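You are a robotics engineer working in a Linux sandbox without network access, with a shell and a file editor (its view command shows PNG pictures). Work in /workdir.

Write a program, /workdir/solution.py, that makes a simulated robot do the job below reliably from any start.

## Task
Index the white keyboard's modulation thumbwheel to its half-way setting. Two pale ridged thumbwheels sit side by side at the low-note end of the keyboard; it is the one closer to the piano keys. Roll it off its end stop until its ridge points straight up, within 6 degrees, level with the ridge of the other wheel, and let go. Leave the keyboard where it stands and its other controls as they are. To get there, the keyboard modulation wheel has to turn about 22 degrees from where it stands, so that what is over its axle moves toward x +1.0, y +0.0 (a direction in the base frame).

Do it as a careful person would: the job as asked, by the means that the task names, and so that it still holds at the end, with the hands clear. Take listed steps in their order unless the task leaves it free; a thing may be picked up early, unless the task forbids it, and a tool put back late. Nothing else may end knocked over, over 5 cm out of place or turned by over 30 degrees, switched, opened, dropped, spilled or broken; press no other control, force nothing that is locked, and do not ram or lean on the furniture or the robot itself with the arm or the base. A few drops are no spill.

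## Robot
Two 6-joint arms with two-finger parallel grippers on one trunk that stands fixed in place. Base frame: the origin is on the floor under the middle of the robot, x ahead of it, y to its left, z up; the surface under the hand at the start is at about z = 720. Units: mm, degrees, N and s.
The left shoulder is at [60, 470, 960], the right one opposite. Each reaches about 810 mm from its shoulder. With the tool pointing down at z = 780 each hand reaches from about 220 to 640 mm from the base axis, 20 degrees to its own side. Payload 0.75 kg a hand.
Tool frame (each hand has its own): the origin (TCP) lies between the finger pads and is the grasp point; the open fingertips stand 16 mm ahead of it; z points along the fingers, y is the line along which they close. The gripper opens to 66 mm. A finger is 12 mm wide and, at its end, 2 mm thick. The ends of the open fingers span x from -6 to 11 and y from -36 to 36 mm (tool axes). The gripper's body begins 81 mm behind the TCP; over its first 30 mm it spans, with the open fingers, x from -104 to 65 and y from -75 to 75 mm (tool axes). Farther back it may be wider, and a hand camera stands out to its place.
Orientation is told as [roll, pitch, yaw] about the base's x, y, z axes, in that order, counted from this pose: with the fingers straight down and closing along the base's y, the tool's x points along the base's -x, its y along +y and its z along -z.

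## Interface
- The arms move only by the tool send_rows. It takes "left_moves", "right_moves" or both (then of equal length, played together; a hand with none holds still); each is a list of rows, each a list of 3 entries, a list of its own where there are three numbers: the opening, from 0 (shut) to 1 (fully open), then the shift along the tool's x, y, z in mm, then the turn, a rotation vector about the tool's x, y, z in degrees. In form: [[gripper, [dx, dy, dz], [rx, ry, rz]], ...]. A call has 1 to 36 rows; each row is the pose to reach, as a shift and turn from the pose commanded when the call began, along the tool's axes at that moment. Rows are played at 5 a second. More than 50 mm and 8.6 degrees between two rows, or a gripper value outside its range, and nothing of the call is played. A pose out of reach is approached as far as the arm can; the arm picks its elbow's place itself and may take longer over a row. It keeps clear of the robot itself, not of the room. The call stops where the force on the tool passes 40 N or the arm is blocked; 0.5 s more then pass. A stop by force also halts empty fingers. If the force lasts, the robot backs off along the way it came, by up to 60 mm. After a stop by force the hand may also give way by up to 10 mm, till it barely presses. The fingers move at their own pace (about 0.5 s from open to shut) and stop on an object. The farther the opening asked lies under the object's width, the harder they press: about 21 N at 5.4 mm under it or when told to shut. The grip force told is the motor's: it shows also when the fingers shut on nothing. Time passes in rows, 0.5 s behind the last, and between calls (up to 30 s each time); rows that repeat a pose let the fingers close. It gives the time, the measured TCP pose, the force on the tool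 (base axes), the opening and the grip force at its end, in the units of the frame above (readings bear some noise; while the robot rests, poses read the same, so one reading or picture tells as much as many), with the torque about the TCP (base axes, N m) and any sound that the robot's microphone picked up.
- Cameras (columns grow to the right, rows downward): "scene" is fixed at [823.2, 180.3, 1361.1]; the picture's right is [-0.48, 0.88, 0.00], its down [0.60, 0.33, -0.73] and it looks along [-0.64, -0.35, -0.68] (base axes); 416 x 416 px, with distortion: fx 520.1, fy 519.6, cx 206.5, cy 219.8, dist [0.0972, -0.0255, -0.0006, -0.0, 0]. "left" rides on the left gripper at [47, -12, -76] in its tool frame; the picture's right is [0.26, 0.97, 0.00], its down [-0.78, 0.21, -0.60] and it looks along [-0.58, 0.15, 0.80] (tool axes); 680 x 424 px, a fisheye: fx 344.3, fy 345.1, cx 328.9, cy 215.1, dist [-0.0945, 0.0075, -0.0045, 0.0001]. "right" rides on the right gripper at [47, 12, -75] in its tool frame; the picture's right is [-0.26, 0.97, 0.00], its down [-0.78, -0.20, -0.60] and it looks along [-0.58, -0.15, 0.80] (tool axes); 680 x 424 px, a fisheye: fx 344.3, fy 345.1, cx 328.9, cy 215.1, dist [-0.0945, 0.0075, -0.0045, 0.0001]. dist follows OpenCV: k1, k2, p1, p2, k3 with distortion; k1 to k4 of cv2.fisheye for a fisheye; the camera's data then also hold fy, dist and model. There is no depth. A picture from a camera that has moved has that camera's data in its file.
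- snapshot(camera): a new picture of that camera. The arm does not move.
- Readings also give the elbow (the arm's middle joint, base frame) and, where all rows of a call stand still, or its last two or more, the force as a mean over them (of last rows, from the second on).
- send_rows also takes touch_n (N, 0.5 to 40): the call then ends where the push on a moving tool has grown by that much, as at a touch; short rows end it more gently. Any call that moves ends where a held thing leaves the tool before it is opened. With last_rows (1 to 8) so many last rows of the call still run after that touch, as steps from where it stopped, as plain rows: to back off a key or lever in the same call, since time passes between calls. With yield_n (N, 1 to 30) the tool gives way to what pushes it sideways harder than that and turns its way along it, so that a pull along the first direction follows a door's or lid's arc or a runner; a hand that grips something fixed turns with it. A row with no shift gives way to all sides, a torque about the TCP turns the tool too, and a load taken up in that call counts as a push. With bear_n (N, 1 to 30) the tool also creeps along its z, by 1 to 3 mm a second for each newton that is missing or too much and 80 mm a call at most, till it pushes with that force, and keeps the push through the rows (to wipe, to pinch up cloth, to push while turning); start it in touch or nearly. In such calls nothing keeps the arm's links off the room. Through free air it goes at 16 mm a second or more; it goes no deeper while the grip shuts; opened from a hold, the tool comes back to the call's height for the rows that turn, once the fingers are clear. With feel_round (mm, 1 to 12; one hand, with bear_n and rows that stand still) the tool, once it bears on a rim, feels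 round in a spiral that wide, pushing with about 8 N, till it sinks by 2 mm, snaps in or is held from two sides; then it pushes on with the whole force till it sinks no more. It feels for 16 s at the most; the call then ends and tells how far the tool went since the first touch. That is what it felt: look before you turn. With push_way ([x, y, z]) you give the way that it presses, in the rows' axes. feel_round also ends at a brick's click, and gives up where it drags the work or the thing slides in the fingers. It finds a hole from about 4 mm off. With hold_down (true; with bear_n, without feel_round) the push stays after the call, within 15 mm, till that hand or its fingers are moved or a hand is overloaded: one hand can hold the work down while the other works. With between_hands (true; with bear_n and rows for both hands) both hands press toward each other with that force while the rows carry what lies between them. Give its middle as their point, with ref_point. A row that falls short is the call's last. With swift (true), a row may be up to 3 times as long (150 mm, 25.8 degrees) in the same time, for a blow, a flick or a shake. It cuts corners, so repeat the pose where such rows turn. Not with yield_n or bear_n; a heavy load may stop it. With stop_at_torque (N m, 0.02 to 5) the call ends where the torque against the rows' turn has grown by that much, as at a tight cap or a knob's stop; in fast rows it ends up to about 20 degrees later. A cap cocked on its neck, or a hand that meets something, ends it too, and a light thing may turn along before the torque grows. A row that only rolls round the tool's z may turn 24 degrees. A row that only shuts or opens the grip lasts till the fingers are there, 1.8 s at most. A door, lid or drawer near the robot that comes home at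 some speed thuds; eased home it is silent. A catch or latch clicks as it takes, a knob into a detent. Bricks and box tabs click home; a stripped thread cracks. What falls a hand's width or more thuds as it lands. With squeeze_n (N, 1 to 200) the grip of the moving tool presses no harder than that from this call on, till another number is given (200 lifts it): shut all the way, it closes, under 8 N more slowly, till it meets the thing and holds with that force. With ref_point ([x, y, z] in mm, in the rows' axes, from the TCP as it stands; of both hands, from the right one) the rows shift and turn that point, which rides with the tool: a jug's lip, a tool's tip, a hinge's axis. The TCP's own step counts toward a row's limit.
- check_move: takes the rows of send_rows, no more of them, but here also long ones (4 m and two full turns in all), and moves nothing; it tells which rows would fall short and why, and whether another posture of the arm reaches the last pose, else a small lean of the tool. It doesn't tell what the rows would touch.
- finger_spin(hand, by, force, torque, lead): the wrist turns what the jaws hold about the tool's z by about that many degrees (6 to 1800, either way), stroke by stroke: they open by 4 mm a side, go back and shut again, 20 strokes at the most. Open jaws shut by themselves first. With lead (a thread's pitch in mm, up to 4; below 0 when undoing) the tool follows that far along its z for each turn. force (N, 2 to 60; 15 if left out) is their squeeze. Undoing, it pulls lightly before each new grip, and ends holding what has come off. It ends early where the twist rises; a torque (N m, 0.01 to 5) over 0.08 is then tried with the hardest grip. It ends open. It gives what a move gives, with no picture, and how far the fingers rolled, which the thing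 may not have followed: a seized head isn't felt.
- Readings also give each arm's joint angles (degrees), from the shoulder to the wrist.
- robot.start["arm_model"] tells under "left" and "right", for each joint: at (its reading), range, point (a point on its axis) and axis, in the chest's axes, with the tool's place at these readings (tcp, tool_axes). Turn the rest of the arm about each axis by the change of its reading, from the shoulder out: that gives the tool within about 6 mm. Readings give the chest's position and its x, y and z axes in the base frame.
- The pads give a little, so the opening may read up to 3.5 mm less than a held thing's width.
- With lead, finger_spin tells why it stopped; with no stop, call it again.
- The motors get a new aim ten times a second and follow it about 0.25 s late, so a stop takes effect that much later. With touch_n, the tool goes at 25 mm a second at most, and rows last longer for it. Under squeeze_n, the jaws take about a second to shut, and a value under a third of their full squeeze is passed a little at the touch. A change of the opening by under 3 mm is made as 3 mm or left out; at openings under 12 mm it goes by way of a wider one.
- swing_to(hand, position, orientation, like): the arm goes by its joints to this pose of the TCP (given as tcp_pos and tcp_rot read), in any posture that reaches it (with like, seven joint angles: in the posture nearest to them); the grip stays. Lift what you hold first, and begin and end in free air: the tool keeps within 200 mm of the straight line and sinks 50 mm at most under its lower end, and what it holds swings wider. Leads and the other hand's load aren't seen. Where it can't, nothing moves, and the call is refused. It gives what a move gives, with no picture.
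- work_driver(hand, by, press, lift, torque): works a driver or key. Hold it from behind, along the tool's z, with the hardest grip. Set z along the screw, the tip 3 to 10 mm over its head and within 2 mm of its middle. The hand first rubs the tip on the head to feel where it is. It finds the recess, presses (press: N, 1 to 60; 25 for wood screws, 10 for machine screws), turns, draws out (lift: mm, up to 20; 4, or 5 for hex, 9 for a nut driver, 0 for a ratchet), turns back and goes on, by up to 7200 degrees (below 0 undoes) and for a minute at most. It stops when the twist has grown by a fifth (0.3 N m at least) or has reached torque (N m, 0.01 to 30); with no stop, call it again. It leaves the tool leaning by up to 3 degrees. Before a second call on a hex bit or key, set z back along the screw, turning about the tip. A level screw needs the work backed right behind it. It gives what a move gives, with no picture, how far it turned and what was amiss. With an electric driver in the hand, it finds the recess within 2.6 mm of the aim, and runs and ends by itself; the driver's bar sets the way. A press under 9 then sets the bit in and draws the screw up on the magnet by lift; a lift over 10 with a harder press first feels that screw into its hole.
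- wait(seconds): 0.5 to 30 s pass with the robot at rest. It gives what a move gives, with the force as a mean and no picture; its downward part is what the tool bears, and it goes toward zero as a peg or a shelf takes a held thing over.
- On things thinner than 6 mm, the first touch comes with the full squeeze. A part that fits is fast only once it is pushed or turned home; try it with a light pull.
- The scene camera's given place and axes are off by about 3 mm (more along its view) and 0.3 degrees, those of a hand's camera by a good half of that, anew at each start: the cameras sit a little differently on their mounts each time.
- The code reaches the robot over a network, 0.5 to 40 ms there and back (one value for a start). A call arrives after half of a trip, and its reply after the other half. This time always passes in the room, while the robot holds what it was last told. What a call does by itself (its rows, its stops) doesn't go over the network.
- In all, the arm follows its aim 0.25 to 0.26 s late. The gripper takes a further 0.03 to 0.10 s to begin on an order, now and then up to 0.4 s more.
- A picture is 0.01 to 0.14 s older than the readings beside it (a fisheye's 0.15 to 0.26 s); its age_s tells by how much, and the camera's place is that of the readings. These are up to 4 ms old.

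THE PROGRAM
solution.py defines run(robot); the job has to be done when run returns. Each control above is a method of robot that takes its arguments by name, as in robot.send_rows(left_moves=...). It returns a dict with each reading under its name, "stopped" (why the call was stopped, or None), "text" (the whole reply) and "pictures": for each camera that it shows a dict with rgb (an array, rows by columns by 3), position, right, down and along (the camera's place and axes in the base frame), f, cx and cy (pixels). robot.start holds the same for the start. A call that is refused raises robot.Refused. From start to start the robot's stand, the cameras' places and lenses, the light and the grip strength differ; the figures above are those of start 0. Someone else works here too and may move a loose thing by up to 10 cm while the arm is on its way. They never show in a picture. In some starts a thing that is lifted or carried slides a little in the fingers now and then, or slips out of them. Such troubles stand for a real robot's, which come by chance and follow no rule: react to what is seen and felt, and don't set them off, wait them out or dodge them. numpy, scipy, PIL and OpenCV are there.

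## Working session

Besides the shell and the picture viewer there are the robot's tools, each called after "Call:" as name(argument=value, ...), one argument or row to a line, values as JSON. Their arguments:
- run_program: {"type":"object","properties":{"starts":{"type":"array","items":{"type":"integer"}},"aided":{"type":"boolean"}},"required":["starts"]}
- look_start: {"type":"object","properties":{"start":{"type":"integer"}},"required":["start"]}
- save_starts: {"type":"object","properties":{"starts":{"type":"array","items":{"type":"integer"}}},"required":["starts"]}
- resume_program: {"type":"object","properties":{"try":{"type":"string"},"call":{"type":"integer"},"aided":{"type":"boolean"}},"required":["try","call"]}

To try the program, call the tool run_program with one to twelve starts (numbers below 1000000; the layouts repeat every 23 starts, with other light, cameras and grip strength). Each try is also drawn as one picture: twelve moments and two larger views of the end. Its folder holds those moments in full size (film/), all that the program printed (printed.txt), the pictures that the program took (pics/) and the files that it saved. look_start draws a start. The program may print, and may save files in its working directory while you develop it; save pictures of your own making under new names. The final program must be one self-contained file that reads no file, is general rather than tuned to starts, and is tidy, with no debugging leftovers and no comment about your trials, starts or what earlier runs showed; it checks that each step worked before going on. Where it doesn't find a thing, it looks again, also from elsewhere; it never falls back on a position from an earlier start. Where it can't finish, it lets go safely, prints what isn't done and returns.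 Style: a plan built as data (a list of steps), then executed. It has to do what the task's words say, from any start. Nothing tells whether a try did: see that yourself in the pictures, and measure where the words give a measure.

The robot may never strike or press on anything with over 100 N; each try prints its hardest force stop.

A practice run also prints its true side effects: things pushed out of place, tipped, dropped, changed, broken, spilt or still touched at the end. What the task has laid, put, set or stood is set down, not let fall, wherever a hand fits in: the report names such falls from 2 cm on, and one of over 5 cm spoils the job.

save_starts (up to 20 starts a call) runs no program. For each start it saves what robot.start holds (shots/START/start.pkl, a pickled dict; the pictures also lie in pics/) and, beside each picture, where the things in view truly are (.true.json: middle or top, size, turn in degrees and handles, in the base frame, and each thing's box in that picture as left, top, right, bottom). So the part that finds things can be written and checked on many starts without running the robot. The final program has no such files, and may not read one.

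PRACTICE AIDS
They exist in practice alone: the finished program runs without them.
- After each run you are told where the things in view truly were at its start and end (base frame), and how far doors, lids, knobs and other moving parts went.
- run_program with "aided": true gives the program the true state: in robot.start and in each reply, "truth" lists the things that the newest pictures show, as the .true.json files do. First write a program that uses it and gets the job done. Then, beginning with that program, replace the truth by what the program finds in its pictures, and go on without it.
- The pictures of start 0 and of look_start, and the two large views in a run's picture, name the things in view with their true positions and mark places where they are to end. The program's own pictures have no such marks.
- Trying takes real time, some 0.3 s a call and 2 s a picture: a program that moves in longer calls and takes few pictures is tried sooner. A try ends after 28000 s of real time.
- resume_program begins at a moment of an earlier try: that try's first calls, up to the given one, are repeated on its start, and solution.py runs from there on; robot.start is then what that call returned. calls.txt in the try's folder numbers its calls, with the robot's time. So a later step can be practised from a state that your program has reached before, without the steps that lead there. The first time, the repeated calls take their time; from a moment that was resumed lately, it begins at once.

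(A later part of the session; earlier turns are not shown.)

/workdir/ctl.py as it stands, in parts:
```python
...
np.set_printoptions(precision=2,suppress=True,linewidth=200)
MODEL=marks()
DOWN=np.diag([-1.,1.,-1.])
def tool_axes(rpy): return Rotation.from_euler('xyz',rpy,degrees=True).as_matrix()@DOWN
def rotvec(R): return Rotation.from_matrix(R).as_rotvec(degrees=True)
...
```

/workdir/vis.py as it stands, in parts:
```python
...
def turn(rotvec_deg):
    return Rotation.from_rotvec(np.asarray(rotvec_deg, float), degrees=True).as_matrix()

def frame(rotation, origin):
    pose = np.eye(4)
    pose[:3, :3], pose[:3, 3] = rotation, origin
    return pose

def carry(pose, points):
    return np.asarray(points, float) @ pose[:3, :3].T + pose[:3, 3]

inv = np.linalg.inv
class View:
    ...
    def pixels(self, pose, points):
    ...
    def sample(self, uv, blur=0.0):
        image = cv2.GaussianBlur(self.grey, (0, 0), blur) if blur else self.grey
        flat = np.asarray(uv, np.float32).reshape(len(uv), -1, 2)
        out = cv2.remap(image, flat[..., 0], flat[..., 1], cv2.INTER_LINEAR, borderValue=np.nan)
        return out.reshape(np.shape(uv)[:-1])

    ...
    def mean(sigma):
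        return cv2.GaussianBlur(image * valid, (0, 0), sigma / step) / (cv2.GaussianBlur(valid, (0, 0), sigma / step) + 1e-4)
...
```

Call:
run_program(
  starts=[0,1,2],
  aided=true,
)

```text
start 0: the program ran to its end; ended at 49 s after 71 calls; force stops 0; side effects: none; picture: runs/004_start0/film.png
truly, at the start (base frame, mm): keyboard modulation wheel middle [499.0, -60.0, 759.0], turned to -22.0 degrees (shut -22.0, open 22.0); middle d key middle [497.0, -285.0, 750.0], turned to -0.0 degrees (shut 0.0, open 4.0); middle c key middle [498.0, -263.0, 750.0], turned to -0.0 degrees (shut 0.0, open 4.0); middle e key middle [498.0, -307.0, 750.0], turned to -0.0 degrees (shut 0.0, open 4.0); low b key middle [497.0, -246.0, 750.0], turned to -0.0 degrees (shut 0.0, open 4.0); middle f key middle [497.0, -324.0, 750.0], turned to -0.0 degrees (shut 0.0, open 4.0); middle c sharp key middle [521.0, -274.0, 755.0], turned to -0.0 degrees (shut 0.0, open 4.0); middle d sharp key middle [521.0, -296.0, 755.0], turned to -0.0 degrees (shut 0.0, open 4.0); low a key middle [496.0, -224.0, 750.0], turned to -0.0 degrees (shut 0.0, open 4.0); middle g key middle [496.0, -346.0, 750.0], turned to -0.0 degrees (shut 0.0, open 4.0); low a sharp key middle [521.0, -236.0, 755.0], turned to -0.0 degrees (shut 0.0, open 4.0); middle f sharp key middle [521.0, -334.0, 755.0], turned to -0.0 degrees (shut 0.0, open 4.0); low g key middle [496.0, -203.0, 750.0], turned to -0.0 degrees (shut 0.0, open 4.0); middle a key middle [496.0, -367.0, 750.0], turned to -0.0 degrees (shut 0.0, open 4.0); low g sharp key middle [521.0, -214.0, 755.0], turned to -0.0 degrees (shut 0.0, open 4.0); middle g sharp key middle [521.0, -356.0, 755.0], turned to -0.0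 degrees (shut 0.0, open 4.0)
truly, at the end (base frame, mm): keyboard modulation wheel middle [499.0, -60.0, 759.0], turned to -22.0 degrees (shut -22.0, open 22.0); keyboard bend wheel middle [508.0, -32.0, 760.0], turned to 0.0 degrees (shut -22.0, open 22.0); keyboard scale button middle [488.0, -92.0, 760.0], slid to -0.0 (shut 0.0, open 2.0); keyboard chord button middle [508.0, -92.0, 760.0], slid to -0.0 (shut 0.0, open 2.0); keyboard arpeggio button middle [528.0, -92.0, 760.0], slid to -0.0 (shut 0.0, open 2.0); low c key middle [498.0, -120.0, 750.0], turned to -0.0 degrees (shut 0.0, open 4.0); low c sharp key middle [521.0, -131.0, 755.0], turned to -0.0 degrees (shut 0.0, open 4.0); keyboard octave up button middle [572.0, -52.0, 760.0], slid to -0.0 (shut 0.0, open 2.0); keyboard octave down button middle [572.0, -26.0, 760.0], slid to -0.0 (shut 0.0, open 2.0); low d key middle [497.0, -142.0, 750.0], turned to -0.0 degrees (shut 0.0, open 4.0); low d sharp key middle [521.0, -154.0, 755.0], turned to -0.0 degrees (shut 0.0, open 4.0); keyboard gate knob middle [588.0, -115.0, 766.0], turned to 170.0 degrees (shut 0.0, open 280.0); keyboard tie button middle [600.0, -52.0, 760.0], slid to -0.0 (shut 0.0, open 2.0); low e key middle [498.0, -164.0, 750.0], turned to -0.0 degrees (shut 0.0, open 4.0); keyboard hold button middle [600.0, -26.0, 760.0], slid to -0.0 (shut 0.0, open 2.0); low f key middle [497.0, -181.0, 750.0], turned to -0.0 degrees (shut 0.0, open 4.0)
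truly, parts that move: keyboard modulation wheel turns from -22 (shut) to 22 (open) degrees: -22 at the start, -22 to -22 on the way, -22 at the end; middle d key turns from 0 (shut) to 4 (open) degrees: -0 at the start, -0 to -0 on the way, -0 at the end; middle c key turns from 0 (shut) to 4 (open) degrees: -0 at the start, -0 to -0 on the way, -0 at the end; middle e key turns from 0 (shut) to 4 (open) degrees: -0 at the start, -0 to -0 on the way, -0 at the end; low b key turns from 0 (shut) to 4 (open) degrees: -0 at the start, -0 to -0 on the way, -0 at the end; middle f key turns from 0 (shut) to 4 (open) degrees: -0 at the start, -0 to -0 on the way, -0 at the end; middle c sharp key turns from 0 (shut) to 4 (open) degrees: -0 at the start, -0 to -0 on the way, -0 at the end; middle d sharp key turns from 0 (shut) to 4 (open) degrees: -0 at the start, -0 to -0 on the way, -0 at the end
.13 -0.3 ] read-aim [-0.39 -0.96  1.09] q [ 52.6  46.7  76.4 -44.5  43.1 -87.1] n 144 [-22.0]
f tip [-14.52   3.13  31.25] rot [ 0.57  0.1  -0.21] read-aim [-0.49 -0.03  2.09] q [ 52.5  46.7  76.1 -44.2  43.1 -87.5] n 143 [-22.0]
f tip [-12.42   3.05  31.69] rot [ 0.61  0.08 -0.21] read-aim [ 0.12 -0.41  2.19] q [ 52.3  46.8  75.7 -44.1  43.1 -87.9] n 138 [-22.0]
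f tip [-11.05   2.6   32.  ] rot [ 0.61  0.11 -0.25] read-aim [ 0.02 -0.81  2.09] q [ 52.1  46.9  75.6 -44.   43.1 -88.1] n 137 [-22.0]
f tip [-9.9   2.83 32.46] rot [ 0.68  0.12 -0.18] read-aim [ 0.22 -0.78  2.29] q [ 52.   47.   75.3 -43.8  43.1 -88.5] n 132 [-22.0]
f tip [-7.96  4.11 32.87] rot [ 0.82  0.14 -0.08] read-aim [0.13 0.78 2.2 ] q [ 51.9  47.2  74.7 -43.5  43.1 -88.9] n 132 [-22.0]
f tip [-6.68  4.38 33.35] rot [ 0.84  0.09 -0.07] read-aim [-0.07  1.18  2.5 ] q [ 51.8  47.3  74.3 -43.3  43.2 -89.2] n 130 [-22.0]
f tip [-4.91  4.18 33.96] rot [ 0.84  0.13 -0.09] read-aim [0.43 0.98 2.7 ] q [ 51.7  47.4  74.1 -43.2  43.2 -89.6] n 128 [-22.0]
f tip [-3.31  3.99 34.48] rot [ 0.85  0.11 -0.12] read-aim [0.13 0.86 2.9 ] q [ 51.5  47.5  73.8 -43.   43.3 -89.9] n 123 [-22.0]
w tip [-2.86  4.11 34.65] rot [ 0.91  0.08 -0.16] read-aim [0.53 0.99 3.1 ] q [ 51.5  47.6  73.6 -43.   43.3 -89.9] n 122 [-22.0]
w tip [-2.53  4.17 34.69] rot [ 0.91  0.08 -0.2 ] read-aim [0.83 0.97 3.3 ] q [ 51.5  47.6  73.5 -42.9  43.4 -89.9] n 124 [-22.0]
u tip [-3.07  3.51 34.2 ] rot [ 0.64  0.22 -0.15] read-aim [ 0.29  0.22 -1.43] q [ 51.5  47.6  73.5 -42.7  43.6 -90.3] n 126 [-22.0]
u tip [-3.73  2.2  33.75] rot [ 0.2   0.47 -0.23] read-aim [-0.47 -1.16 -5.47] q [ 51.5  47.6  73.5 -42.4  44.  -90.8] n 125 [-22.0]
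u tip [-4.25  1.2  33.48] rot [-0.12  0.73 -0.17] read-aim [ -1.13  -1.94 -10.01] q [ 51.4  47.6  73.5 -42.1  44.3 -91.2] n 121 [-22.0]
u tip [-4.78  0.39 33.26] rot [-0.42  0.96 -0.17] read-aim [ -1.59  -2.71 -14.26] q [ 51.4  47.6  73.4 -41.8  44.6 -91.7] n 122 [-22.0]
u tip [-5.53 -0.82 32.98] rot [-0.71  1.18 -0.26] read-aim [ -2.25  -3.68 -18.5 ] q [ 51.4  47.6  73.4 -41.4  45.  -92.1] n 120 [-22.0]
u tip [-6.13 -1.83 33.2 ] rot [-1.01  1.42 -0.32] read-aim [ -2.99  -4.55 -22.02] q [ 51.4  47.5  73.4 -41.1  45.3 -92.5] n 126 [-22.0]
u tip [-5.97 -1.75 36.7 ] rot [-1.06  1.41 -0.27] read-aim [ -3.    -4.46 -23.02] q [ 51.4  47.2  73.3 -40.9  45.6 -92.9] n 126 [-22.0]
u tip [-5.78 -1.84 40.98] rot [-1.13  1.38 -0.34] read-aim [ -2.8   -4.66 -22.52] q [ 51.4  46.7  73.2 -40.6  46.  -93.4] n 125 [-22.0]

start 1: the program ran to its end; ended at 48 s after 71 calls; force stops 0; side effects: none; picture: runs/004_start1/film.png
truly, at the start (base frame, mm): keyboard modulation wheel middle [499.0, 40.0, 759.0], turned to -22.0 degrees (shut -22.0, open 22.0); mono synth tune knob middle [524.0, 201.0, 772.0], turned to 60.0 degrees (shut 0.0, open 280.0); mono synth noise knob middle [554.0, 172.0, 780.0], turned to 30.0 degrees (shut 0.0, open 280.0); low g key middle [496.0, -103.0, 750.0], turned to -0.0 degrees (shut 0.0, open 4.0); low f key middle [497.0, -81.0, 750.0], turned to -0.0 degrees (shut 0.0, open 4.0); mono synth detune knob middle [553.0, 202.0, 780.0], turned to 150.0 degrees (shut 0.0, open 280.0); low a key middle [496.0, -124.0, 750.0], turned to -0.0 degrees (shut 0.0, open 4.0); low e key middle [498.0, -64.0, 750.0], turned to -0.0 degrees (shut 0.0, open 4.0); keyboard bend wheel middle [508.0, 68.0, 760.0], turned to 0.0 degrees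 (shut -22.0, open 22.0); low d key middle [497.0, -42.0, 750.0], turned to -0.0 degrees (shut 0.0, open 4.0); mono synth tone button middle [526.0, 246.0, 766.0], slid to -0.0 (shut 0.0, open 2.0); low b key middle [497.0, -146.0, 750.0], turned to -0.0 degrees (shut 0.0, open 4.0); keyboard scale button middle [488.0, 8.0, 760.0], slid to -0.0 (shut 0.0, open 2.0); mono synth sub wave knob middle [553.0, 232.0, 780.0], turned to 140.0 degrees (shut 0.0, open 280.0); low c key middle [498.0, -20.0, 750.0], turned to -0.0 degrees (shut 0.0, open 4.0); middle c key middle [498.0, -163.0, 750.0], turned to -0.0 degrees (shut 0.0, open 4.0)
truly, at the end (base frame, mm): keyboard modulation wheel middle [499.0, 40.0, 759.0], turned to -22.0 degrees (shut -22.0, open 22.0); keyboard bend wheel middle [508.0, 68.0, 760.0], turned to 0.0 degrees (shut -22.0, open 22.0); keyboard scale button middle [488.0, 8.0, 760.0], slid to -0.0 (shut 0.0, open 2.0); keyboard chord button middle [508.0, 8.0, 760.0], slid to -0.0 (shut 0.0, open 2.0); keyboard arpeggio button middle [528.0, 8.0, 760.0], slid to -0.0 (shut 0.0, open 2.0); low c key middle [498.0, -20.0, 750.0], turned to -0.0 degrees (shut 0.0, open 4.0); keyboard octave up button middle [572.0, 48.0, 760.0], slid to -0.0 (shut 0.0, open 2.0); low c sharp key middle [521.0, -31.0, 755.0], turned to -0.0 degrees (shut 0.0, open 4.0); keyboard octave down button middle [572.0, 74.0, 760.0], slid to -0.0 (shut 0.0, open 2.0); low d key middle [497.0, -42.0, 750.0], turned to -0.0 degrees (shut 0.0, open 4.0); low d sharp key middle [521.0, -54.0, 755.0], turned to -0.0 degrees (shut 0.0, open 4.0); keyboard tie button middle [600.0, 48.0, 760.0], slid to -0.0 (shut 0.0, open 2.0); keyboard gate knob middle [588.0, -15.0, 766.0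], turned to 170.0 degrees (shut 0.0, open 280.0); keyboard hold button middle [600.0, 74.0, 760.0], slid to -0.0 (shut 0.0, open 2.0); low e key middle [498.0, -64.0, 750.0], turned to -0.0 degrees (shut 0.0, open 4.0); low f key middle [497.0, -81.0, 750.0], turned to -0.0 degrees (shut 0.0, open 4.0)
truly, parts that move: keyboard modulation wheel turns from -22 (shut) to 22 (open) degrees: -22 at the start, -22 to -22 on the way, -22 at the end; mono synth tune knob turns from 0 (shut) to 280 (open) degrees: 60 at the start, 60 to 60 on the way, 60 at the end; mono synth noise knob turns from 0 (shut) to 280 (open) degrees: 30 at the start, 30 to 30 on the way, 30 at the end; low g key turns from 0 (shut) to 4 (open) degrees: -0 at the start, -0 to -0 on the way, -0 at the end; low f key turns from 0 (shut) to 4 (open) degrees: -0 at the start, -0 to -0 on the way, -0 at the end; mono synth detune knob turns from 0 (shut) to 280 (open) degrees: 150 at the start, 150 to 150 on the way, 150 at the end; low a key turns from 0 (shut) to 4 (open) degrees: -0 at the start, -0 to -0 on the way, -0 at the end; low e key turns from 0 (shut) to 4 (open) degrees: -0 at the start, -0 to -0 on the way, -0 at the end
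  48.5  72.5 -46.5  43.3 -96.5] n 139 [-22.0]
f tip [-14.06  -0.73  33.35] rot [-0.13 -0.39 -0.36] read-aim [-0.36  0.89  4.4 ] q [ 55.8  48.6  72.2 -46.2  43.3 -97. ] n 137 [-22.0]
f tip [-12.02  -1.94  34.12] rot [-0.3  -0.41 -0.41] read-aim [ 0.04 -0.04  4.2 ] q [ 55.7  48.8  71.8 -46.   43.3 -97.3] n 135 [-22.0]
f tip [-11.19  -1.56  34.23] rot [-0.25 -0.36 -0.36] read-aim [-0.56  0.56  4.2 ] q [ 55.6  48.8  71.7 -46.   43.3 -97.4] n 134 [-22.0]
f tip [-9.11 -1.99 34.56] rot [-0.33 -0.33 -0.43] read-aim [-0.06 -0.06  4.2 ] q [ 55.4  49.   71.2 -45.7  43.3 -97.9] n 133 [-22.0]
f tip [-7.47 -2.07 34.56] rot [-0.33 -0.36 -0.5 ] read-aim [-0.06  0.14  4.  ] q [ 55.2  49.1  70.9 -45.5  43.3 -98.3] n 131 [-22.0]
f tip [-5.87 -2.42 35.57] rot [-0.35 -0.36 -0.57] read-aim [ 0.13 -0.28  4.8 ] q [ 55.1  49.2  70.5 -45.3  43.3 -98.7] n 130 [-22.0]
f tip [-4.88 -1.82 35.73] rot [-0.33 -0.35 -0.5 ] read-aim [-0.07  0.32  4.6 ] q [ 55.   49.3  70.3 -45.2  43.4 -98.9] n 128 [-22.0]
f tip [-3.44 -1.31 35.77] rot [-0.38 -0.4  -0.51] read-aim [-0.06  0.54  4.2 ] q [ 54.8  49.4  70.1 -45.1  43.4 -99.2] n 128 [-22.0]
w tip [-2.67 -2.21 36.03] rot [-0.46 -0.47 -0.51] read-aim [0.46 0.12 4.51] q [ 54.8  49.5  69.9 -45.1  43.4 -99.2] n 128 [-22.0]
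w tip [-2.27 -2.38 36.17] rot [-0.48 -0.47 -0.46] read-aim [ 0.86 -0.18  4.71] q [ 54.8  49.5  69.8 -45.1  43.4 -99.2] n 127 [-22.0]
u tip [-2.67 -1.8  35.76] rot [-0.3  -0.3  -0.47] read-aim [0.32 0.88 0.18] q [ 54.8  49.5  69.7 -44.8  43.7 -99.5] n 127 [-22.0]
u tip [-3.52 -0.66 35.09] rot [ 0.13  0.08 -0.5 ] read-aim [-0.25  1.47 -4.27] q [  54.8   49.5   69.7  -44.4   44.  -100.1] n 130 [-22.0]
u tip [-4.22  0.4  34.63] rot [ 0.48  0.34 -0.45] read-aim [-1.01  2.83 -8.83] q [  54.8   49.5   69.7  -44.1   44.4 -100.6] n 131 [-22.0]
u tip [-4.87  1.22 34.32] rot [ 0.77  0.56 -0.47] read-aim [ -1.55   3.5  -12.96] q [  54.8   49.5   69.7  -43.8   44.6 -100.9] n 128 [-22.0]
u tip [-5.26  1.84 34.24] rot [ 1.08  0.89 -0.5 ] read-aim [ -1.89   4.26 -16.79] q [  54.7   49.5   69.6  -43.5   44.9 -101.4] n 132 [-22.0]
u tip [-5.95  2.86 34.09] rot [ 1.41  1.02 -0.5 ] read-aim [ -2.23   5.44 -21.22] q [  54.7   49.4   69.6  -43.2   45.2 -101.8] n 129 [-22.0]
u tip [-5.92  3.08 37.83] rot [ 1.42  1.05 -0.46] read-aim [ -2.43   5.44 -21.42] q [  54.7   49.1   69.6  -43.    45.6 -102.2] n 129 [-22.0]
u tip [-6.08  3.17 41.41] rot [ 1.43  1.07 -0.44] read-aim [ -2.45   5.74 -21.84] q [  54.7   48.7   69.6  -42.7   45.9 -102.6] n 130 [-22.0]

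start 2: the program ran to its end; ended at 46 s after 71 calls; force stops 0; side effects: none; picture: runs/004_start2/film.png
truly, at the start (base frame, mm): keyboard modulation wheel middle [499.0, -10.0, 759.0], turned to -22.0 degrees (shut -22.0, open 22.0); mono synth tune knob middle [524.0, 152.0, 772.0], turned to 60.0 degrees (shut 0.0, open 280.0); mono synth tone button middle [526.0, 197.0, 766.0], slid to -0.0 (shut 0.0, open 2.0); mono synth sub wave knob middle [553.0, 182.0, 780.0], turned to 140.0 degrees (shut 0.0, open 280.0); mono synth sub octave knob middle [552.0, 212.0, 780.0], turned to 70.0 degrees (shut 0.0, open 280.0); mono synth detune knob middle [553.0, 152.0, 780.0], turned to 150.0 degrees (shut 0.0, open 280.0); mono synth drive knob middle [549.0, 248.0, 780.0], turned to 60.0 degrees (shut 0.0, open 280.0); mono synth noise knob middle [554.0, 122.0, 780.0], turned to 30.0 degrees (shut 0.0, open 280.0); mono synth resonance knob middle [548.0, 280.0, 780.0], turned to 80.0 degrees (shut 0.0, open 280.0); mono synth wave knob middle [582.0, 183.0, 790.0], turned to 70.0 degrees (shut 0.0, open 280.0); mono synth range knob middle [582.0, 213.0, 790.0], turned to 140.0 degrees (shut 0.0, open 280.0); mono synth width knob middle [583.0, 153.0, 790.0], turned to 140.0 degrees (shut 0.0, open 280.0); mono synth level knob middle [583.0, 123.0, 790.0], turned to 200.0 degrees (shut 0.0, open 280.0); mono synth cutoff knob middle [579.0, 264.0, 789.0], turned to 120.0 degrees (shut 0.0, open 280.0); mono synth drift knob middle [550.0, 316.0, 780.0], turned to 90.0 degrees (shut 0.0, open 280.0); keyboard bend wheel middle [508.0, 18.0, 760.0], turned to 0.0 degrees (shut -22.0, open 22.0)
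truly, at the end (base frame, mm): keyboard modulation wheel middle [499.0, -10.0, 759.0], turned to -22.0 degrees (shut -22.0, open 22.0); keyboard scale button middle [488.0, -42.0, 760.0], slid to -0.0 (shut 0.0, open 2.0); keyboard chord button middle [508.0, -42.0, 760.0], slid to -0.0 (shut 0.0, open 2.0); keyboard bend wheel middle [508.0, 18.0, 760.0], turned to 0.0 degrees (shut -22.0, open 22.0); keyboard arpeggio button middle [528.0, -42.0, 760.0], slid to -0.0 (shut 0.0, open 2.0); low c key middle [498.0, -70.0, 750.0], turned to -0.0 degrees (shut 0.0, open 4.0); low c sharp key middle [521.0, -81.0, 755.0], turned to -0.0 degrees (shut 0.0, open 4.0); keyboard octave up button middle [572.0, -2.0, 760.0], slid to -0.0 (shut 0.0, open 2.0); low d key middle [497.0, -92.0, 750.0], turned to -0.0 degrees (shut 0.0, open 4.0); keyboard octave down button middle [572.0, 24.0, 760.0], slid to -0.0 (shut 0.0, open 2.0); low d sharp key middle [521.0, -103.0, 755.0], turned to -0.0 degrees (shut 0.0, open 4.0); low e key middle [498.0, -114.0, 750.0], turned to -0.0 degrees (shut 0.0, open 4.0); keyboard gate knob middle [588.0, -65.0, 766.0], turned to 170.0 degrees (shut 0.0, open 280.0); keyboard tie button middle [600.0, -2.0, 760.0], slid to -0.0 (shut 0.0, open 2.0); keyboard hold button middle [600.0, 24.0, 760.0], slid to -0.0 (shut 0.0, open 2.0); low f key middle [497.0, -131.0, 750.0], turned to -0.0 degrees (shut 0.0, open 4.0)
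truly, parts that move: keyboard modulation wheel turns from -22 (shut) to 22 (open) degrees: -22 at the start, -22 to -22 on the way, -22 at the end; mono synth tune knob turns from 0 (shut) to 280 (open) degrees: 60 at the start, 60 to 60 on the way, 60 at the end; mono synth tone button slides from 0 (shut) to 2 (open) mm: -0 at the start, -0 to -0 on the way, -0 at the end; mono synth sub wave knob turns from 0 (shut) to 280 (open) degrees: 140 at the start, 140 to 140 on the way, 140 at the end; mono synth sub octave knob turns from 0 (shut) to 280 (open) degrees: 70 at the start, 70 to 70 on the way, 70 at the end; mono synth detune knob turns from 0 (shut) to 280 (open) degrees: 150 at the start, 150 to 150 on the way, 150 at the end; mono synth drive knob turns from 0 (shut) to 280 (open) degrees: 60 at the start, 60 to 60 on the way, 60 at the end; mono synth noise knob turns from 0 (shut) to 280 (open) degrees: 30 at the start, 30 to 30 on the way, 30 at the end
m [-1.25 -0.3   1.78] q [ 57.   54.6  61.7 -43.5  49.6 -94.2] n 144 [-22.0]
f tip [-14.16  -1.76  31.71] rot [ 0.42  0.04 -0.28] read-aim [-1.05 -0.42  2.48] q [ 56.8  54.6  61.4 -43.4  49.6 -94.5] n 143 [-22.0]
f tip [-13.    -1.02  32.51] rot [ 0.55 -0.02 -0.26] read-aim [-1.55  0.14  2.68] q [ 56.7  54.7  61.1 -43.2  49.6 -94.7] n 138 [-22.0]
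f tip [-10.7   -0.3   32.22] rot [ 0.58  0.03 -0.2 ] read-aim [-0.95  0.84  2.18] q [ 56.6  55.1  60.3 -43.   49.7 -95.2] n 136 [-22.0]
f tip [-10.07  -0.74  32.17] rot [ 0.53  0.02 -0.21] read-aim [-1.75  0.24  1.78] q [ 56.5  55.1  60.3 -42.9  49.7 -95.3] n 136 [-22.0]
f tip [-8.36  0.6  32.88] rot [ 0.54  0.01 -0.16] read-aim [-1.25  1.35  2.18] q [ 56.4  55.5  59.4 -42.6  50.  -95.9] n 135 [-22.0]
f tip [-6.53  0.49 33.44] rot [ 0.59 -0.01 -0.17] read-aim [-1.35  1.65  2.28] q [ 56.2  55.6  59.  -42.5  50.1 -96.2] n 129 [-22.0]
f tip [-4.84  0.73 33.87] rot [ 0.59 -0.01 -0.18] read-aim [-1.15  1.74  2.48] q [ 56.1  55.8  58.5 -42.3  50.2 -96.6] n 132 [-22.0]
f tip [-3.32  0.97 33.97] rot [ 0.57 -0.   -0.17] read-aim [-1.05  1.95  2.18] q [ 56.   56.1  58.  -42.1  50.4 -96.9] n 128 [-22.0]
w tip [-2.89  1.04 34.11] rot [ 0.59 -0.04 -0.23] read-aim [-0.62  2.06  2.3 ] q [ 56.   56.1  57.9 -42.1  50.4 -96.9] n 130 [-22.0]
w tip [-2.53  1.   34.12] rot [ 0.63 -0.03 -0.26] read-aim [-0.22  2.24  2.5 ] q [ 56.   56.2  57.8 -42.1  50.4 -96.9] n 130 [-22.0]
u tip [-2.85  0.45 33.76] rot [ 0.42  0.13 -0.16] read-aim [-0.57  1.42 -1.94] q [ 56.   56.2  57.8 -42.   50.6 -97.3] n 127 [-22.0]
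u tip [-3.26 -0.32 33.34] rot [ 0.18  0.3  -0.14] read-aim [-1.1   0.74 -6.36] q [ 55.9  56.2  57.8 -41.8  50.8 -97.5] n 128 [-22.0]
u tip [-4.02 -1.67 32.78] rot [-0.24  0.56 -0.26] read-aim [ -1.75  -0.66 -10.9 ] q [ 55.9  56.2  57.8 -41.5  51.2 -97.9] n 133 [-22.0]
u tip [-4.92 -2.82 32.28] rot [-0.69  0.84 -0.26] read-aim [ -2.62  -1.85 -15.35] q [ 55.9  56.1  57.8 -41.2  51.6 -98.4] n 134 [-22.0]
u tip [-5.02 -3.16 33.37] rot [-0.92  1.02 -0.27] read-aim [ -2.87  -2.3  -18.29] q [ 55.9  56.1  57.5 -40.9  52.1 -98.8] n 138 [-22.0]
u tip [-5.17 -3.42 33.61] rot [-1.05  1.03 -0.31] read-aim [ -2.97  -2.63 -21.99] q [ 55.9  56.1  57.5 -40.8  52.2 -99. ] n 138 [-22.0]
u tip [-4.81 -3.11 38.66] rot [-0.92  1.03 -0.25] read-aim [ -2.87  -2.21 -21.09] q [ 55.9  55.6  57.5 -40.6  52.5 -99.4] n 131 [-22.0]
u tip [-5.81 -4.64 38.6 ] rot [-1.49  1.29 -0.26] read-aim [ -3.65  -3.82 -25.14] q [ 55.9  55.5  57.4 -40.3  53.  -99.9] n 140 [-22.0]
```

```bash
cd /workdir; cut -c1-150 runs/004_start0/printed.txt | head -24; echo; cut -c1-150 runs/004_start2/printed.txt | head -18;  python3 -c "
import pickle,cv2,numpy as np
ims=[]
for s in (0,1,2):
    L=pickle.load(open(f'runs/004_start{s}/log.pkl','rb'))
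    ims.append(np.hstack([L[2]['pic']['rgb'],L[16]['pic']['rgb']]))
cv2.imwrite('v/a.png',np.vstack(ims)[...,::-1])
"
```

```text
high tip [-59.39  -0.46 101.69] rot [-5.87 -1.86  7.95] read-aim [-0.29 -4.36  2.49] q [ 56.9  34.5  85.2 -45.   47.6 -95.4] n 187 [-22.0]
mid tip [-45.3    1.96  65.42] rot [-0.13 -0.13  0.81] read-aim [-1.03 -2.62  3.11] q [ 55.3  39.8  82.3 -44.3  45.  -86.3] n 188 [-22.0]
cal tip [-38.19   0.39  48.94] rot [ 0.29 -0.05 -0.07] read-aim [-0.97 -2.84  2.3 ] q [ 54.5  42.1  81.3 -45.   43.9 -85.3] n 171 [-22.0]
cal2 tip [-36.82   1.23  48.92] rot [ 0.46 -0.14 -0.18] read-aim [ 0.23 -2.32  2.5 ] q [ 54.4  42.2  81.  -44.9  43.9 -85.4] n 151 [-22.0]
d tip [-34.01   0.42  45.46] rot [ 0.35 -0.08 -0.43] read-aim [ 0.   -3.09  2.18] q [ 54.1  42.9  80.5 -44.8  43.8 -85.5] n 147 [-22.0]
d tip [-32.04   1.69  41.97] rot [ 0.41  0.   -0.43] read-aim [-0.99 -1.78  1.69] q [ 54.   43.7  79.8 -44.8  43.7 -85.5] n 145 [-22.0]
d tip [-29.16   1.3   39.73] rot [ 0.45 -0.02 -0.43] read-aim [-1.19 -2.15  2.59] q [ 53.7  44.1  79.4 -44.8  43.5 -85.7] n 141 [-22.0]
d tip [-26.07   2.04  35.92] rot [ 0.36 -0.   -0.38] read-aim [-1.   -1.29  1.68] q [ 53.5  45.   78.5 -44.8  43.4 -86. ] n 137 [-22.0]
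d1 tip [-24.76   2.09  35.28] rot [ 0.39 -0.06 -0.36] read-aim [-0.79 -1.36  1.89] q [ 53.3  45.1  78.3 -44.8  43.3 -86.1] n 135 [-22.0]
d1 tip [-23.59   2.09  33.81] rot [ 0.38 -0.05 -0.42] read-aim [-0.69 -1.48  1.49] q [ 53.2  45.4  78.1 -44.8  43.2 -86.1] n 138 [-22.0]
d1 tip [-22.23   2.15  33.59] rot [ 0.41 -0.04 -0.37] read-aim [-0.39 -1.38  2.39] q [ 53.1  45.6  77.8 -44.8  43.2 -86.3] n 138 [-22.0]
d1 tip [-21.65   2.06  33.68] rot [ 0.48 -0.04 -0.38] read-aim [-0.69 -1.45  3.49] q [ 53.1  45.6  77.8 -44.8  43.2 -86.3] n 140 [-22.0]
d1 tip [-20.35   2.24  31.44] rot [ 0.42 -0.   -0.36] read-aim [-0.59 -1.08  1.99] q [ 53.   46.1  77.3 -44.7  43.1 -86.4] n 137 [-22.0]
d1 tip [-19.05   2.28  30.9 ] rot [ 0.44  0.07 -0.38] read-aim [-0.29 -1.28  2.49] q [ 52.8  46.2  77.1 -44.7  43.1 -86.6] n 143 [-22.0]
f tip [-17.7    2.24  30.37] rot [ 0.47  0.09 -0.34] read-aim [ 0.01 -1.16  2.09] q [ 52.7  46.4  76.7 -44.5  43.1 -86.9] n 143 [-22.0]
f tip [-15.99   2.29  29.88] rot [ 0.49  0.13 -0.3 ] read-aim [-0.39 -0.96  1.09] q [ 52.6  46.7  76.4 -44.5  43.1 -87.1] n 144 [-22.0]
f tip [-14.52   3.13  31.25] rot [ 0.57  0.1  -0.21] read-aim [-0.49 -0.03  2.09] q [ 52.5  46.7  76.1 -44.2  43.1 -87.5] n 143 [-22.0]
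f tip [-12.42   3.05  31.69] rot [ 0.61  0.08 -0.21] read-aim [ 0.12 -0.41  2.19] q [ 52.3  46.8  75.7 -44.1  43.1 -87.9] n 138 [-22.0]
f tip [-11.05   2.6   32.  ] rot [ 0.61  0.11 -0.25] read-aim [ 0.02 -0.81  2.09] q [ 52.1  46.9  75.6 -44.   43.1 -88.1] n 137 [-22.0]
f tip [-9.9   2.83 32.46] rot [ 0.68  0.12 -0.18] read-aim [ 0.22 -0.78  2.29] q [ 52.   47.   75.3 -43.8  43.1 -88.5] n 132 [-22.0]
f tip [-7.96  4.11 32.87] rot [ 0.82  0.14 -0.08] read-aim [0.13 0.78 2.2 ] q [ 51.9  47.2  74.7 -43.5  43.1 -88.9] n 132 [-22.0]
f tip [-6.68  4.38 33.35] rot [ 0.84  0.09 -0.07] read-aim [-0.07  1.18  2.5 ] q [ 51.8  47.3  74.3 -43.3  43.2 -89.2] n 130 [-22.0]
f tip [-4.91  4.18 33.96] rot [ 0.84  0.13 -0.09] read-aim [0.43 0.98 2.7 ] q [ 51.7  47.4  74.1 -43.2  43.2 -89.6] n 128 [-22.0]
f tip [-3.31  3.99 34.48] rot [ 0.85  0.11 -0.12] read-aim [0.13 0.86 2.9 ] q [ 51.5  47.5  73.8 -43.   43.3 -89.9] n 123 [-22.0]

high tip [-63.77 -12.86 101.28] rot [-2.25  0.95  2.44] read-aim [-0.25 -2.65  1.41] q [ 60.4  41.1  72.7 -41.4  53.8 -98. ] n 196 [-22.0]
mid tip [-45.65   3.71  66.92] rot [-0.26 -0.3   0.72] read-aim [-1.74  1.36  3.  ] q [ 59.9  48.5  66.5 -43.4  52.  -93.8] n 190 [-22.0]
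cal tip [-36.68  -0.39  49.65] rot [ 0.08 -0.33 -0.37] read-aim [-0.99  0.75  3.03] q [ 59.   50.6  65.9 -44.2  50.7 -92.2] n 173 [-22.0]
cal2 tip [-35.64   0.72  49.31] rot [ 0.24 -0.19 -0.34] read-aim [0.07 1.6  2.7 ] q [ 58.9  50.8  65.4 -43.8  50.7 -92.6] n 156 [-22.0]
d tip [-34.01  -0.6   46.54] rot [ 0.12 -0.11 -0.49] read-aim [-1.05  0.44  2.48] q [ 58.6  51.2  65.2 -43.8  50.7 -92.6] n 153 [-22.0]
d tip [-30.25  -0.45  44.02] rot [ 0.17 -0.15 -0.49] read-aim [-0.43  0.85  3.29] q [ 58.3  51.8  64.4 -43.8  50.5 -92.9] n 147 [-22.0]
d tip [-28.03  -1.08  40.41] rot [ 0.16 -0.13 -0.53] read-aim [-1.35  0.05  2.88] q [ 58.1  52.3  64.1 -43.8  50.3 -92.9] n 143 [-22.0]
d tip [-24.93  -1.62  37.82] rot [ 0.16 -0.09 -0.5 ] read-aim [-1.15 -0.45  3.38] q [ 57.8  52.9  63.6 -43.8  50.  -93.2] n 143 [-22.0]
d1 tip [-24.68  -1.46  37.37] rot [ 0.17 -0.09 -0.5 ] read-aim [-1.95 -0.35  3.58] q [ 57.8  53.   63.5 -43.8  50.  -93.2] n 143 [-22.0]
d1 tip [-23.77  -1.9   35.95] rot [ 0.22 -0.05 -0.51] read-aim [-1.95 -0.95  3.38] q [ 57.6  53.1  63.5 -43.8  49.9 -93.2] n 142 [-22.0]
d1 tip [-22.82  -2.34  34.96] rot [ 0.31 -0.03 -0.51] read-aim [-2.25 -1.14  3.18] q [ 57.5  53.2  63.5 -43.8  49.7 -93.2] n 141 [-22.0]
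d1 tip [-21.33  -2.39  33.62] rot [ 0.28 -0.02 -0.49] read-aim [-1.75 -1.37  2.88] q [ 57.4  53.6  63.1 -43.8  49.7 -93.3] n 140 [-22.0]
d1 tip [-20.41  -1.42  31.92] rot [ 0.25 -0.08 -0.47] read-aim [-1.75 -0.25  2.08] q [ 57.4  54.   62.6 -43.8  49.7 -93.4] n 138 [-22.0]
d1 tip [-19.86  -1.64  30.05] rot [ 0.18  0.   -0.49] read-aim [-1.95 -0.75  1.38] q [ 57.3  54.3  62.4 -43.8  49.6 -93.4] n 139 [-22.0]
f tip [-17.69  -2.01  30.36] rot [ 0.19 -0.09 -0.41] read-aim [-1.75 -0.56  1.48] q [ 57.1  54.4  62.1 -43.7  49.6 -93.8] n 142 [-22.0]
f tip [-15.78  -1.44  31.02] rot [ 0.32 -0.03 -0.33] read-aim [-1.25 -0.3   1.78] q [ 57.   54.6  61.7 -43.5  49.6 -94.2] n 144 [-22.0]
f tip [-14.16  -1.76  31.71] rot [ 0.42  0.04 -0.28] read-aim [-1.05 -0.42  2.48] q [ 56.8  54.6  61.4 -43.4  49.6 -94.5] n 143 [-22.0]
f tip [-13.    -1.02  32.51] rot [ 0.55 -0.02 -0.26] read-aim [-1.55  0.14  2.68] q [ 56.7  54.7  61.1 -43.2  49.6 -94.7] n 138 [-22.0]
```

View /workdir/v/a.png

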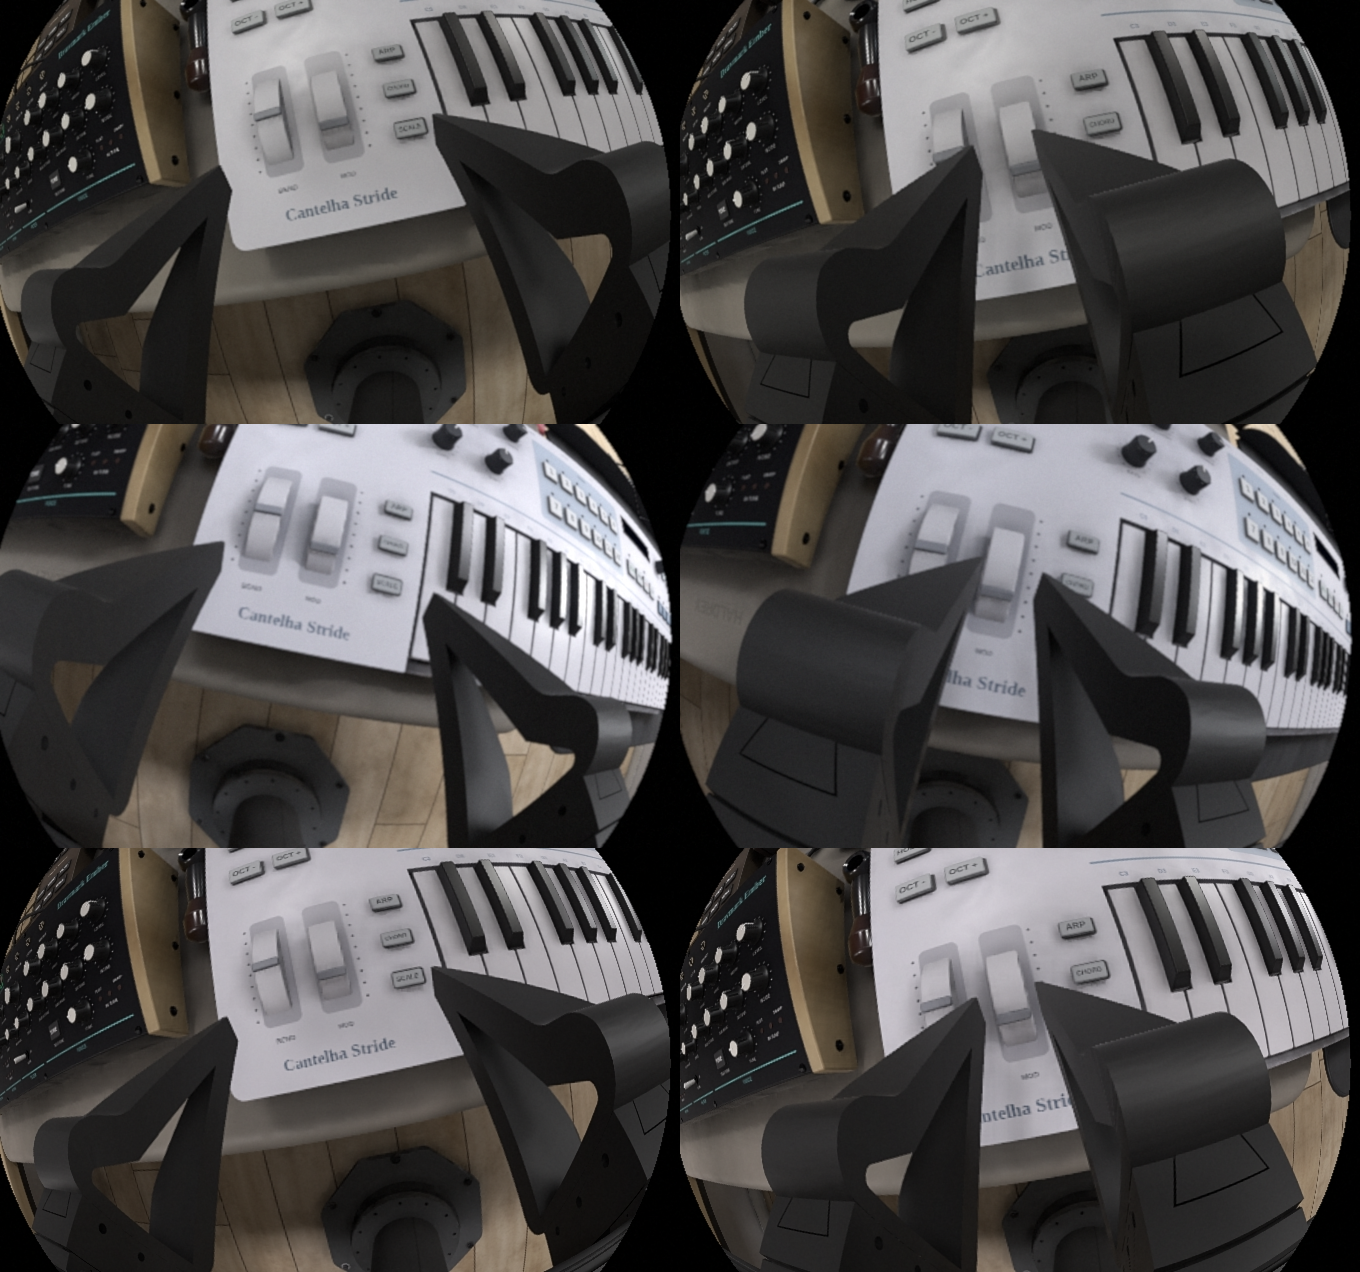

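```bash
cd /workdir; cat > vis2.py <<'EOF'
from vis import *
STEP, LINE, DOT = range(3)

def strung(kind, start, end, count):
    start, end = np.array(start, float), np.array(end, float)
    way = (end - start) / np.linalg.norm(end - start)
    return [[kind, *point, *way] for point in np.linspace(start, end, count)]

def panel_marks():
    marks = []
    for y in (0.0, 28.06):
        for s in (1, -1):
            marks += strung(STEP, (s * 28.07 - 0.1, y - s * 5, 0), (s * 28.07 - 0.1, y + s * 5, 0), 6)
            for x in (21, -21):
                marks += strung(STEP, (x + s * 3, y + s * 9.32, 0), (x - s * 3, y + s * 9.32, 0), 4)
    marks += strung(STEP, (-50, 61.4, -0.75), (100, 61.4, -0.75), 31)
    marks += strung(STEP, (-58.86, -45, -0.5), (-58.86, 52, -0.5), 20)
    marks += strung(STEP, (35, -48.8, 0), (-46, -48.8, 0), 21)
    for y in (-58, -82, -105, -119):
        marks += strung(STEP, (38.84, y - 3, 0), (38.84, y + 3, 0), 3)
    marks += strung(LINE, (52.48, -52, 0), (52.48, -120, 0), 14)
    for y in (-71.25, -91.74, -112.23):
        marks += strung(LINE, (-46, y, -2), (-16, y, -2), 7)
    for y in (-12.0, 40.3):
        marks += strung(DOT, (-24, y, 0), (24, y, 0), 9)
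    return np.array(marks)

FP=dict(bx=-1.,bz=16.,t=1.,dx=.27,dy=.5,ex=.3,ey=0.)
def finger_marks(width,P=FP):
    marks=[]
    for s in (1,-1):
        y=s*width/2
        front,back=np.array([9,y,16.]),np.array([P['bx'],y,P['bz']])
        outer=front+[0,s*P['t'],0]
        up,low=np.array([P['dx'],s*P['dy'],-1]),np.array([-P['ex'],s*P['ey'],-1])
        for a,b,n in ((outer+16*up,outer+2*up,12),(front+.15*(back-front),front+.85*(back-front),10),(back+2*low,back+16*low,8)):
            marks+=strung(STEP,*((a,b) if s>0 else (b,a)),n)
    return np.array(marks)

def peak(response):
    i=np.clip(response.argmax(axis=1),1,response.shape[1]-2); r=np.arange(len(i))
    a,b,c=response[r,i-1],response[r,i],response[r,i+1]
    ok=(b>=a)&(b>=c)
    return i+np.clip(0.5*(a-c)/np.minimum(a-2*b+c,-1e-9),-1,1),np.where(ok,b,0)

def measure(view,pose,model,reach):
    kind,pts,way=model[:,0],model[:,1:4],model[:,4:]
    uv=view.pixels(pose,pts)
    tang=view.pixels(pose,pts+0.5*way)-uv
    tang/=np.linalg.norm(tang,axis=1,keepdims=True)+1e-9
    n=np.stack([tang[:,1],-tang[:,0]],1)
    white=np.nanpercentile(view.sample(uv[:,None]-4*n[:,None]),75)
    pad=6
    offs=np.arange(-2*reach-pad,2*reach+pad+1)/2
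    grid=uv[:,None,None]+offs[None,:,None,None]*n[:,None,None]+np.array([-1.5,0,1.5])[None,None,:,None]*tang[:,None,None]
    prof=view.sample(grid,0.7).mean(2)
    def at(k): return prof[:,pad+k:len(offs)-pad+k]
    step=(at(-2)-at(2))/white; line=(0.5*(at(-4)+at(4))-at(0))*(np.minimum(at(-6),at(6))>0.45*white)/white
    resp=np.where((kind==STEP)[:,None],step,line)
    resp=np.nan_to_num(resp*(at(-5)>0.45*white))
    o=offs[pad:-pad]
    i,s=peak(resp*np.exp(-0.5*(o/(1.2*reach))**2) if reach>2 else resp)
    d=o[0]+i/2
    good=(kind!=DOT)&(s>0.03)
    idx=list(np.flatnonzero(good));tgt=list((uv+d[:,None]*n)[good]);nn=list(n[good])
    dots=np.flatnonzero(kind==DOT)
    if reach<=5 and len(dots):
        o=np.arange(-2*reach,2*reach+1)/2
        win=np.stack(np.meshgrid(o,o),-1)
        g=uv[dots,None,None]+win
        wide=view.sample(g,2.2)
        blob=np.nan_to_num((wide-view.sample(g,0.9))/wide*(wide>0.5*white))
        for k,b in zip(dots,blob):
            r,c=np.unravel_index(b.argmax(),b.shape)
            (cu,),(su,)=peak(b[r][None]);(cv,),(sv,)=peak(b[:,c][None])
            if min(su,sv)>0.025:
                t=uv[k]+o[0]+np.array([cu,cv])/2
                idx+=[k,k];tgt+=[t,t];nn+=[np.array([1.,0]),np.array([0,1.])]
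    return np.array(idx,int),np.array(tgt).reshape(-1,2),np.array(nn).reshape(-1,2)

def nudge(pose,x):
    return frame(turn(x[:3]),x[3:])@pose

def fit(view,pose,model,reaches=(10,7,5,3,2,2),prior=(4.,10.)):
    start=pose; pts=model[:,1:4]; x=np.zeros(6)
    W=np.diag([1/prior[0]]*3+[1/prior[1]]*3)
    for reach in reaches:
        idx,tgt,n=measure(view,nudge(start,x),model,reach)
        if len(idx)<20: return None
        def res(x): return ((view.pixels(nudge(start,x),pts[idx])-tgt)*n).sum(1)
        for it in range(5):
            r=res(x); J=np.stack([(res(x+1e-3*e)-r)/1e-3 for e in np.eye(6)],1)
            scale=max(0.25*reach,0.5)
            w=1/(1+(r/scale)**2)/(0.8*scale)**2
            H=J.T@(w[:,None]*J)+W@W
            x=x-np.linalg.solve(H,J.T@(w*r)+W@W@x)
    r=res(x)
    return nudge(start,x),dict(idx=idx,tgt=tgt,n=n,r=r,cov=np.linalg.inv(H))
EOF
sed -i 's/MODEL=marks()/MODEL=panel_marks()/' ctl.py
cat > ba2.py <<'EOF'
from ctl import *
data=[]
for run,side in (('003_start5','right'),('003_start4','left')):
    L=pickle.load(open(f'runs/{run}/log.pkl','rb'))
    for k in (1,2,3):
        l=L[k]; v=View(l['rep']['pictures'][side])
        mount=inv(frame(tool_axes(l['last'][side+'_tcp_rot']),l['last'][side+'_tcp_pos']))@v.read_pose
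        data.append([run,v,l['last'][side+'_width'],mount])
for s in (0,1,2):
    L=pickle.load(open(f'runs/004_start{s}/log.pkl','rb'))
    for k in (1,2):
        l=L[k]; data.append([s,View(l['pic']),l['reading'][l['side']+'_width'],l['mount']])
l=L[10];c,i=fit(View(l['pic']),l['cam'],MODEL);print('panel',(abs(i['r'])<.5).sum(),len(i['r']))
P=dict(FP);keys=list(P)[:-1];poses=[d[3] for d in data]
for rnd in range(5):
    obs=[]
    for k,d in enumerate(data):
        poses[k],i=fit(d[1],d[3],finger_marks(d[2],P),(12,8,5,3,2,2) if rnd>1 else (12,8,6),(.3,3)); obs.append(i)
    for it in range(4):
        S=np.eye(len(keys))*1e-3;g=np.zeros(len(keys));st=[]
        for k,(d,i) in enumerate(zip(data,obs)):
            pts=finger_marks(d[2],P)[:,1:4]; dp=[]
            for kk in keys:
                Q=dict(P);Q[kk]+=1e-3; dp.append(finger_marks(d[2],Q)[:,1:4])
            def res(pose,pts): return ((d[1].pixels(pose,pts[i['idx']])-i['tgt'])*i['n']).sum(1)
            r=res(poses[k],pts); i['r']=r
            A=np.stack([(res(nudge(poses[k],1e-3*e),pts)-r)/1e-3 for e in np.eye(6)],1)
            B=np.stack([(res(poses[k],p)-r)/1e-3 for p in dp],1)
            w=(1/(1+(r/(.4 if rnd>1 else 2))**2))[:,None]
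            W=np.diag([4.]*3+[0]*3); x0=np.r_[rotvec(poses[k][:3,:3]@d[3][:3,:3].T),0,0,0]
            Hi=np.linalg.inv(A.T@(w*A)+W); C=A.T@(w*B); b=A.T@(w[:,0]*r)+W@x0
            S+=B.T@(w*B)-C.T@Hi@C; g+=B.T@(w[:,0]*r)-C.T@Hi@b; st.append((Hi,C,b))
        dd=-np.linalg.solve(S,g)
        for kk,x in zip(keys,dd): P[kk]+=x
        for k,(Hi,C,b) in enumerate(st): poses[k]=nudge(poses[k],-Hi@(b+C@dd))
    print({k:round(float(P[k]),3) for k in keys},np.median(abs(np.concatenate([i['r'] for i in obs]))))
print(np.sqrt(np.diag(np.linalg.inv(S)))*.2)
ims=[]
for d,pose,i in zip(data,poses,obs):
    E=d[3]@inv(pose)
    print(d[0],d[2],'tip in told tool frame',carry(E,[9,0,16]),rotvec(E[:3,:3]),len(i['r']),(abs(i['r'])<.5).sum())
    im=cv2.resize(d[1].picture['rgb'][90:260,160:500],None,fx=2.2,fy=2.2,interpolation=cv2.INTER_CUBIC)
    for p,r in zip(i['tgt'],i['r']): cv2.circle(im,tuple(((p-[160,90]+.5)*2.2).astype(int)),2,(0,200,0) if abs(r)<.5 else (255,0,0),1)
    ims.append(im)
cv2.imwrite('v/a.png',np.vstack([np.hstack([ims[a],ims[b]]) for a,b in ((1,4),(7,9))])[...,::-1])
EOF
python3 ba2.py
```

```text
panel 141 146
{'bx': -1.915, 'bz': 15.899, 't': -4.557, 'dx': 0.236, 'dy': 0.265, 'ex': 0.157} 0.14879516237634044
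{'bx': -2.543, 'bz': 15.638, 't': -6.76, 'dx': 0.182, 'dy': 0.639, 'ex': 0.169} 0.201855366742964
{'bx': -1.847, 'bz': 16.041, 't': -2.285, 'dx': 0.176, 'dy': 0.607, 'ex': 0.17} 0.15395213017827414
{'bx': -1.214, 'bz': 15.978, 't': 0.074, 'dx': 0.253, 'dy': 0.26, 'ex': 0.176} 0.14065567126220468
{'bx': -1.439, 'bz': 15.987, 't': -0.64, 'dx': 0.223, 'dy': 0.368, 'ex': 0.175} 0.11530519274405188
[0.07 0.06 0.25 0.01 0.02 0.  ]
003_start5 66.0 tip in told tool frame [ 9.51  0.58 17.6 ] [ 0.36  0.02 -0.3 ] 41 36
003_start5 66.0 tip in told tool frame [ 9.86  0.47 17.63] [ 0.33  0.03 -0.25] 54 50
003_start5 49.9 tip in told tool frame [10.09  0.89 17.21] [ 0.33 -0.06 -0.41] 59 52
003_start4 65.9 tip in told tool frame [11.99 -1.52 13.32] [-0.27 -0.01  0.09] 45 43
003_start4 65.9 tip in told tool frame [12.01 -1.74 13.35] [-0.2   0.05  0.08] 53 46
003_start4 49.9 tip in told tool frame [11.72 -1.35 13.37] [-0.19 -0.03  0.18] 59 55
0 66.1 tip in told tool frame [ 8.36  0.48 22.02] [-0.07 -0.04  0.31] 41 29
0 66.1 tip in told tool frame [10.22 -0.75 16.52] [ 0.29  0.01 -0.2 ] 50 46
1 65.9 tip in told tool frame [ 7.62 -1.27 16.48] [-0.25  0.03  0.26] 56 52
1 65.9 tip in told tool frame [ 7.61 -1.27 16.52] [-0.29  0.04  0.25] 60 57
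2 65.9 tip in told tool frame [ 4.76  0.45 23.09] [ 0.04 -0.04  0.12] 44 33
2 65.9 tip in told tool frame [ 6.04 -0.37 19.27] [ 0.35  0.   -0.31] 50 47
```

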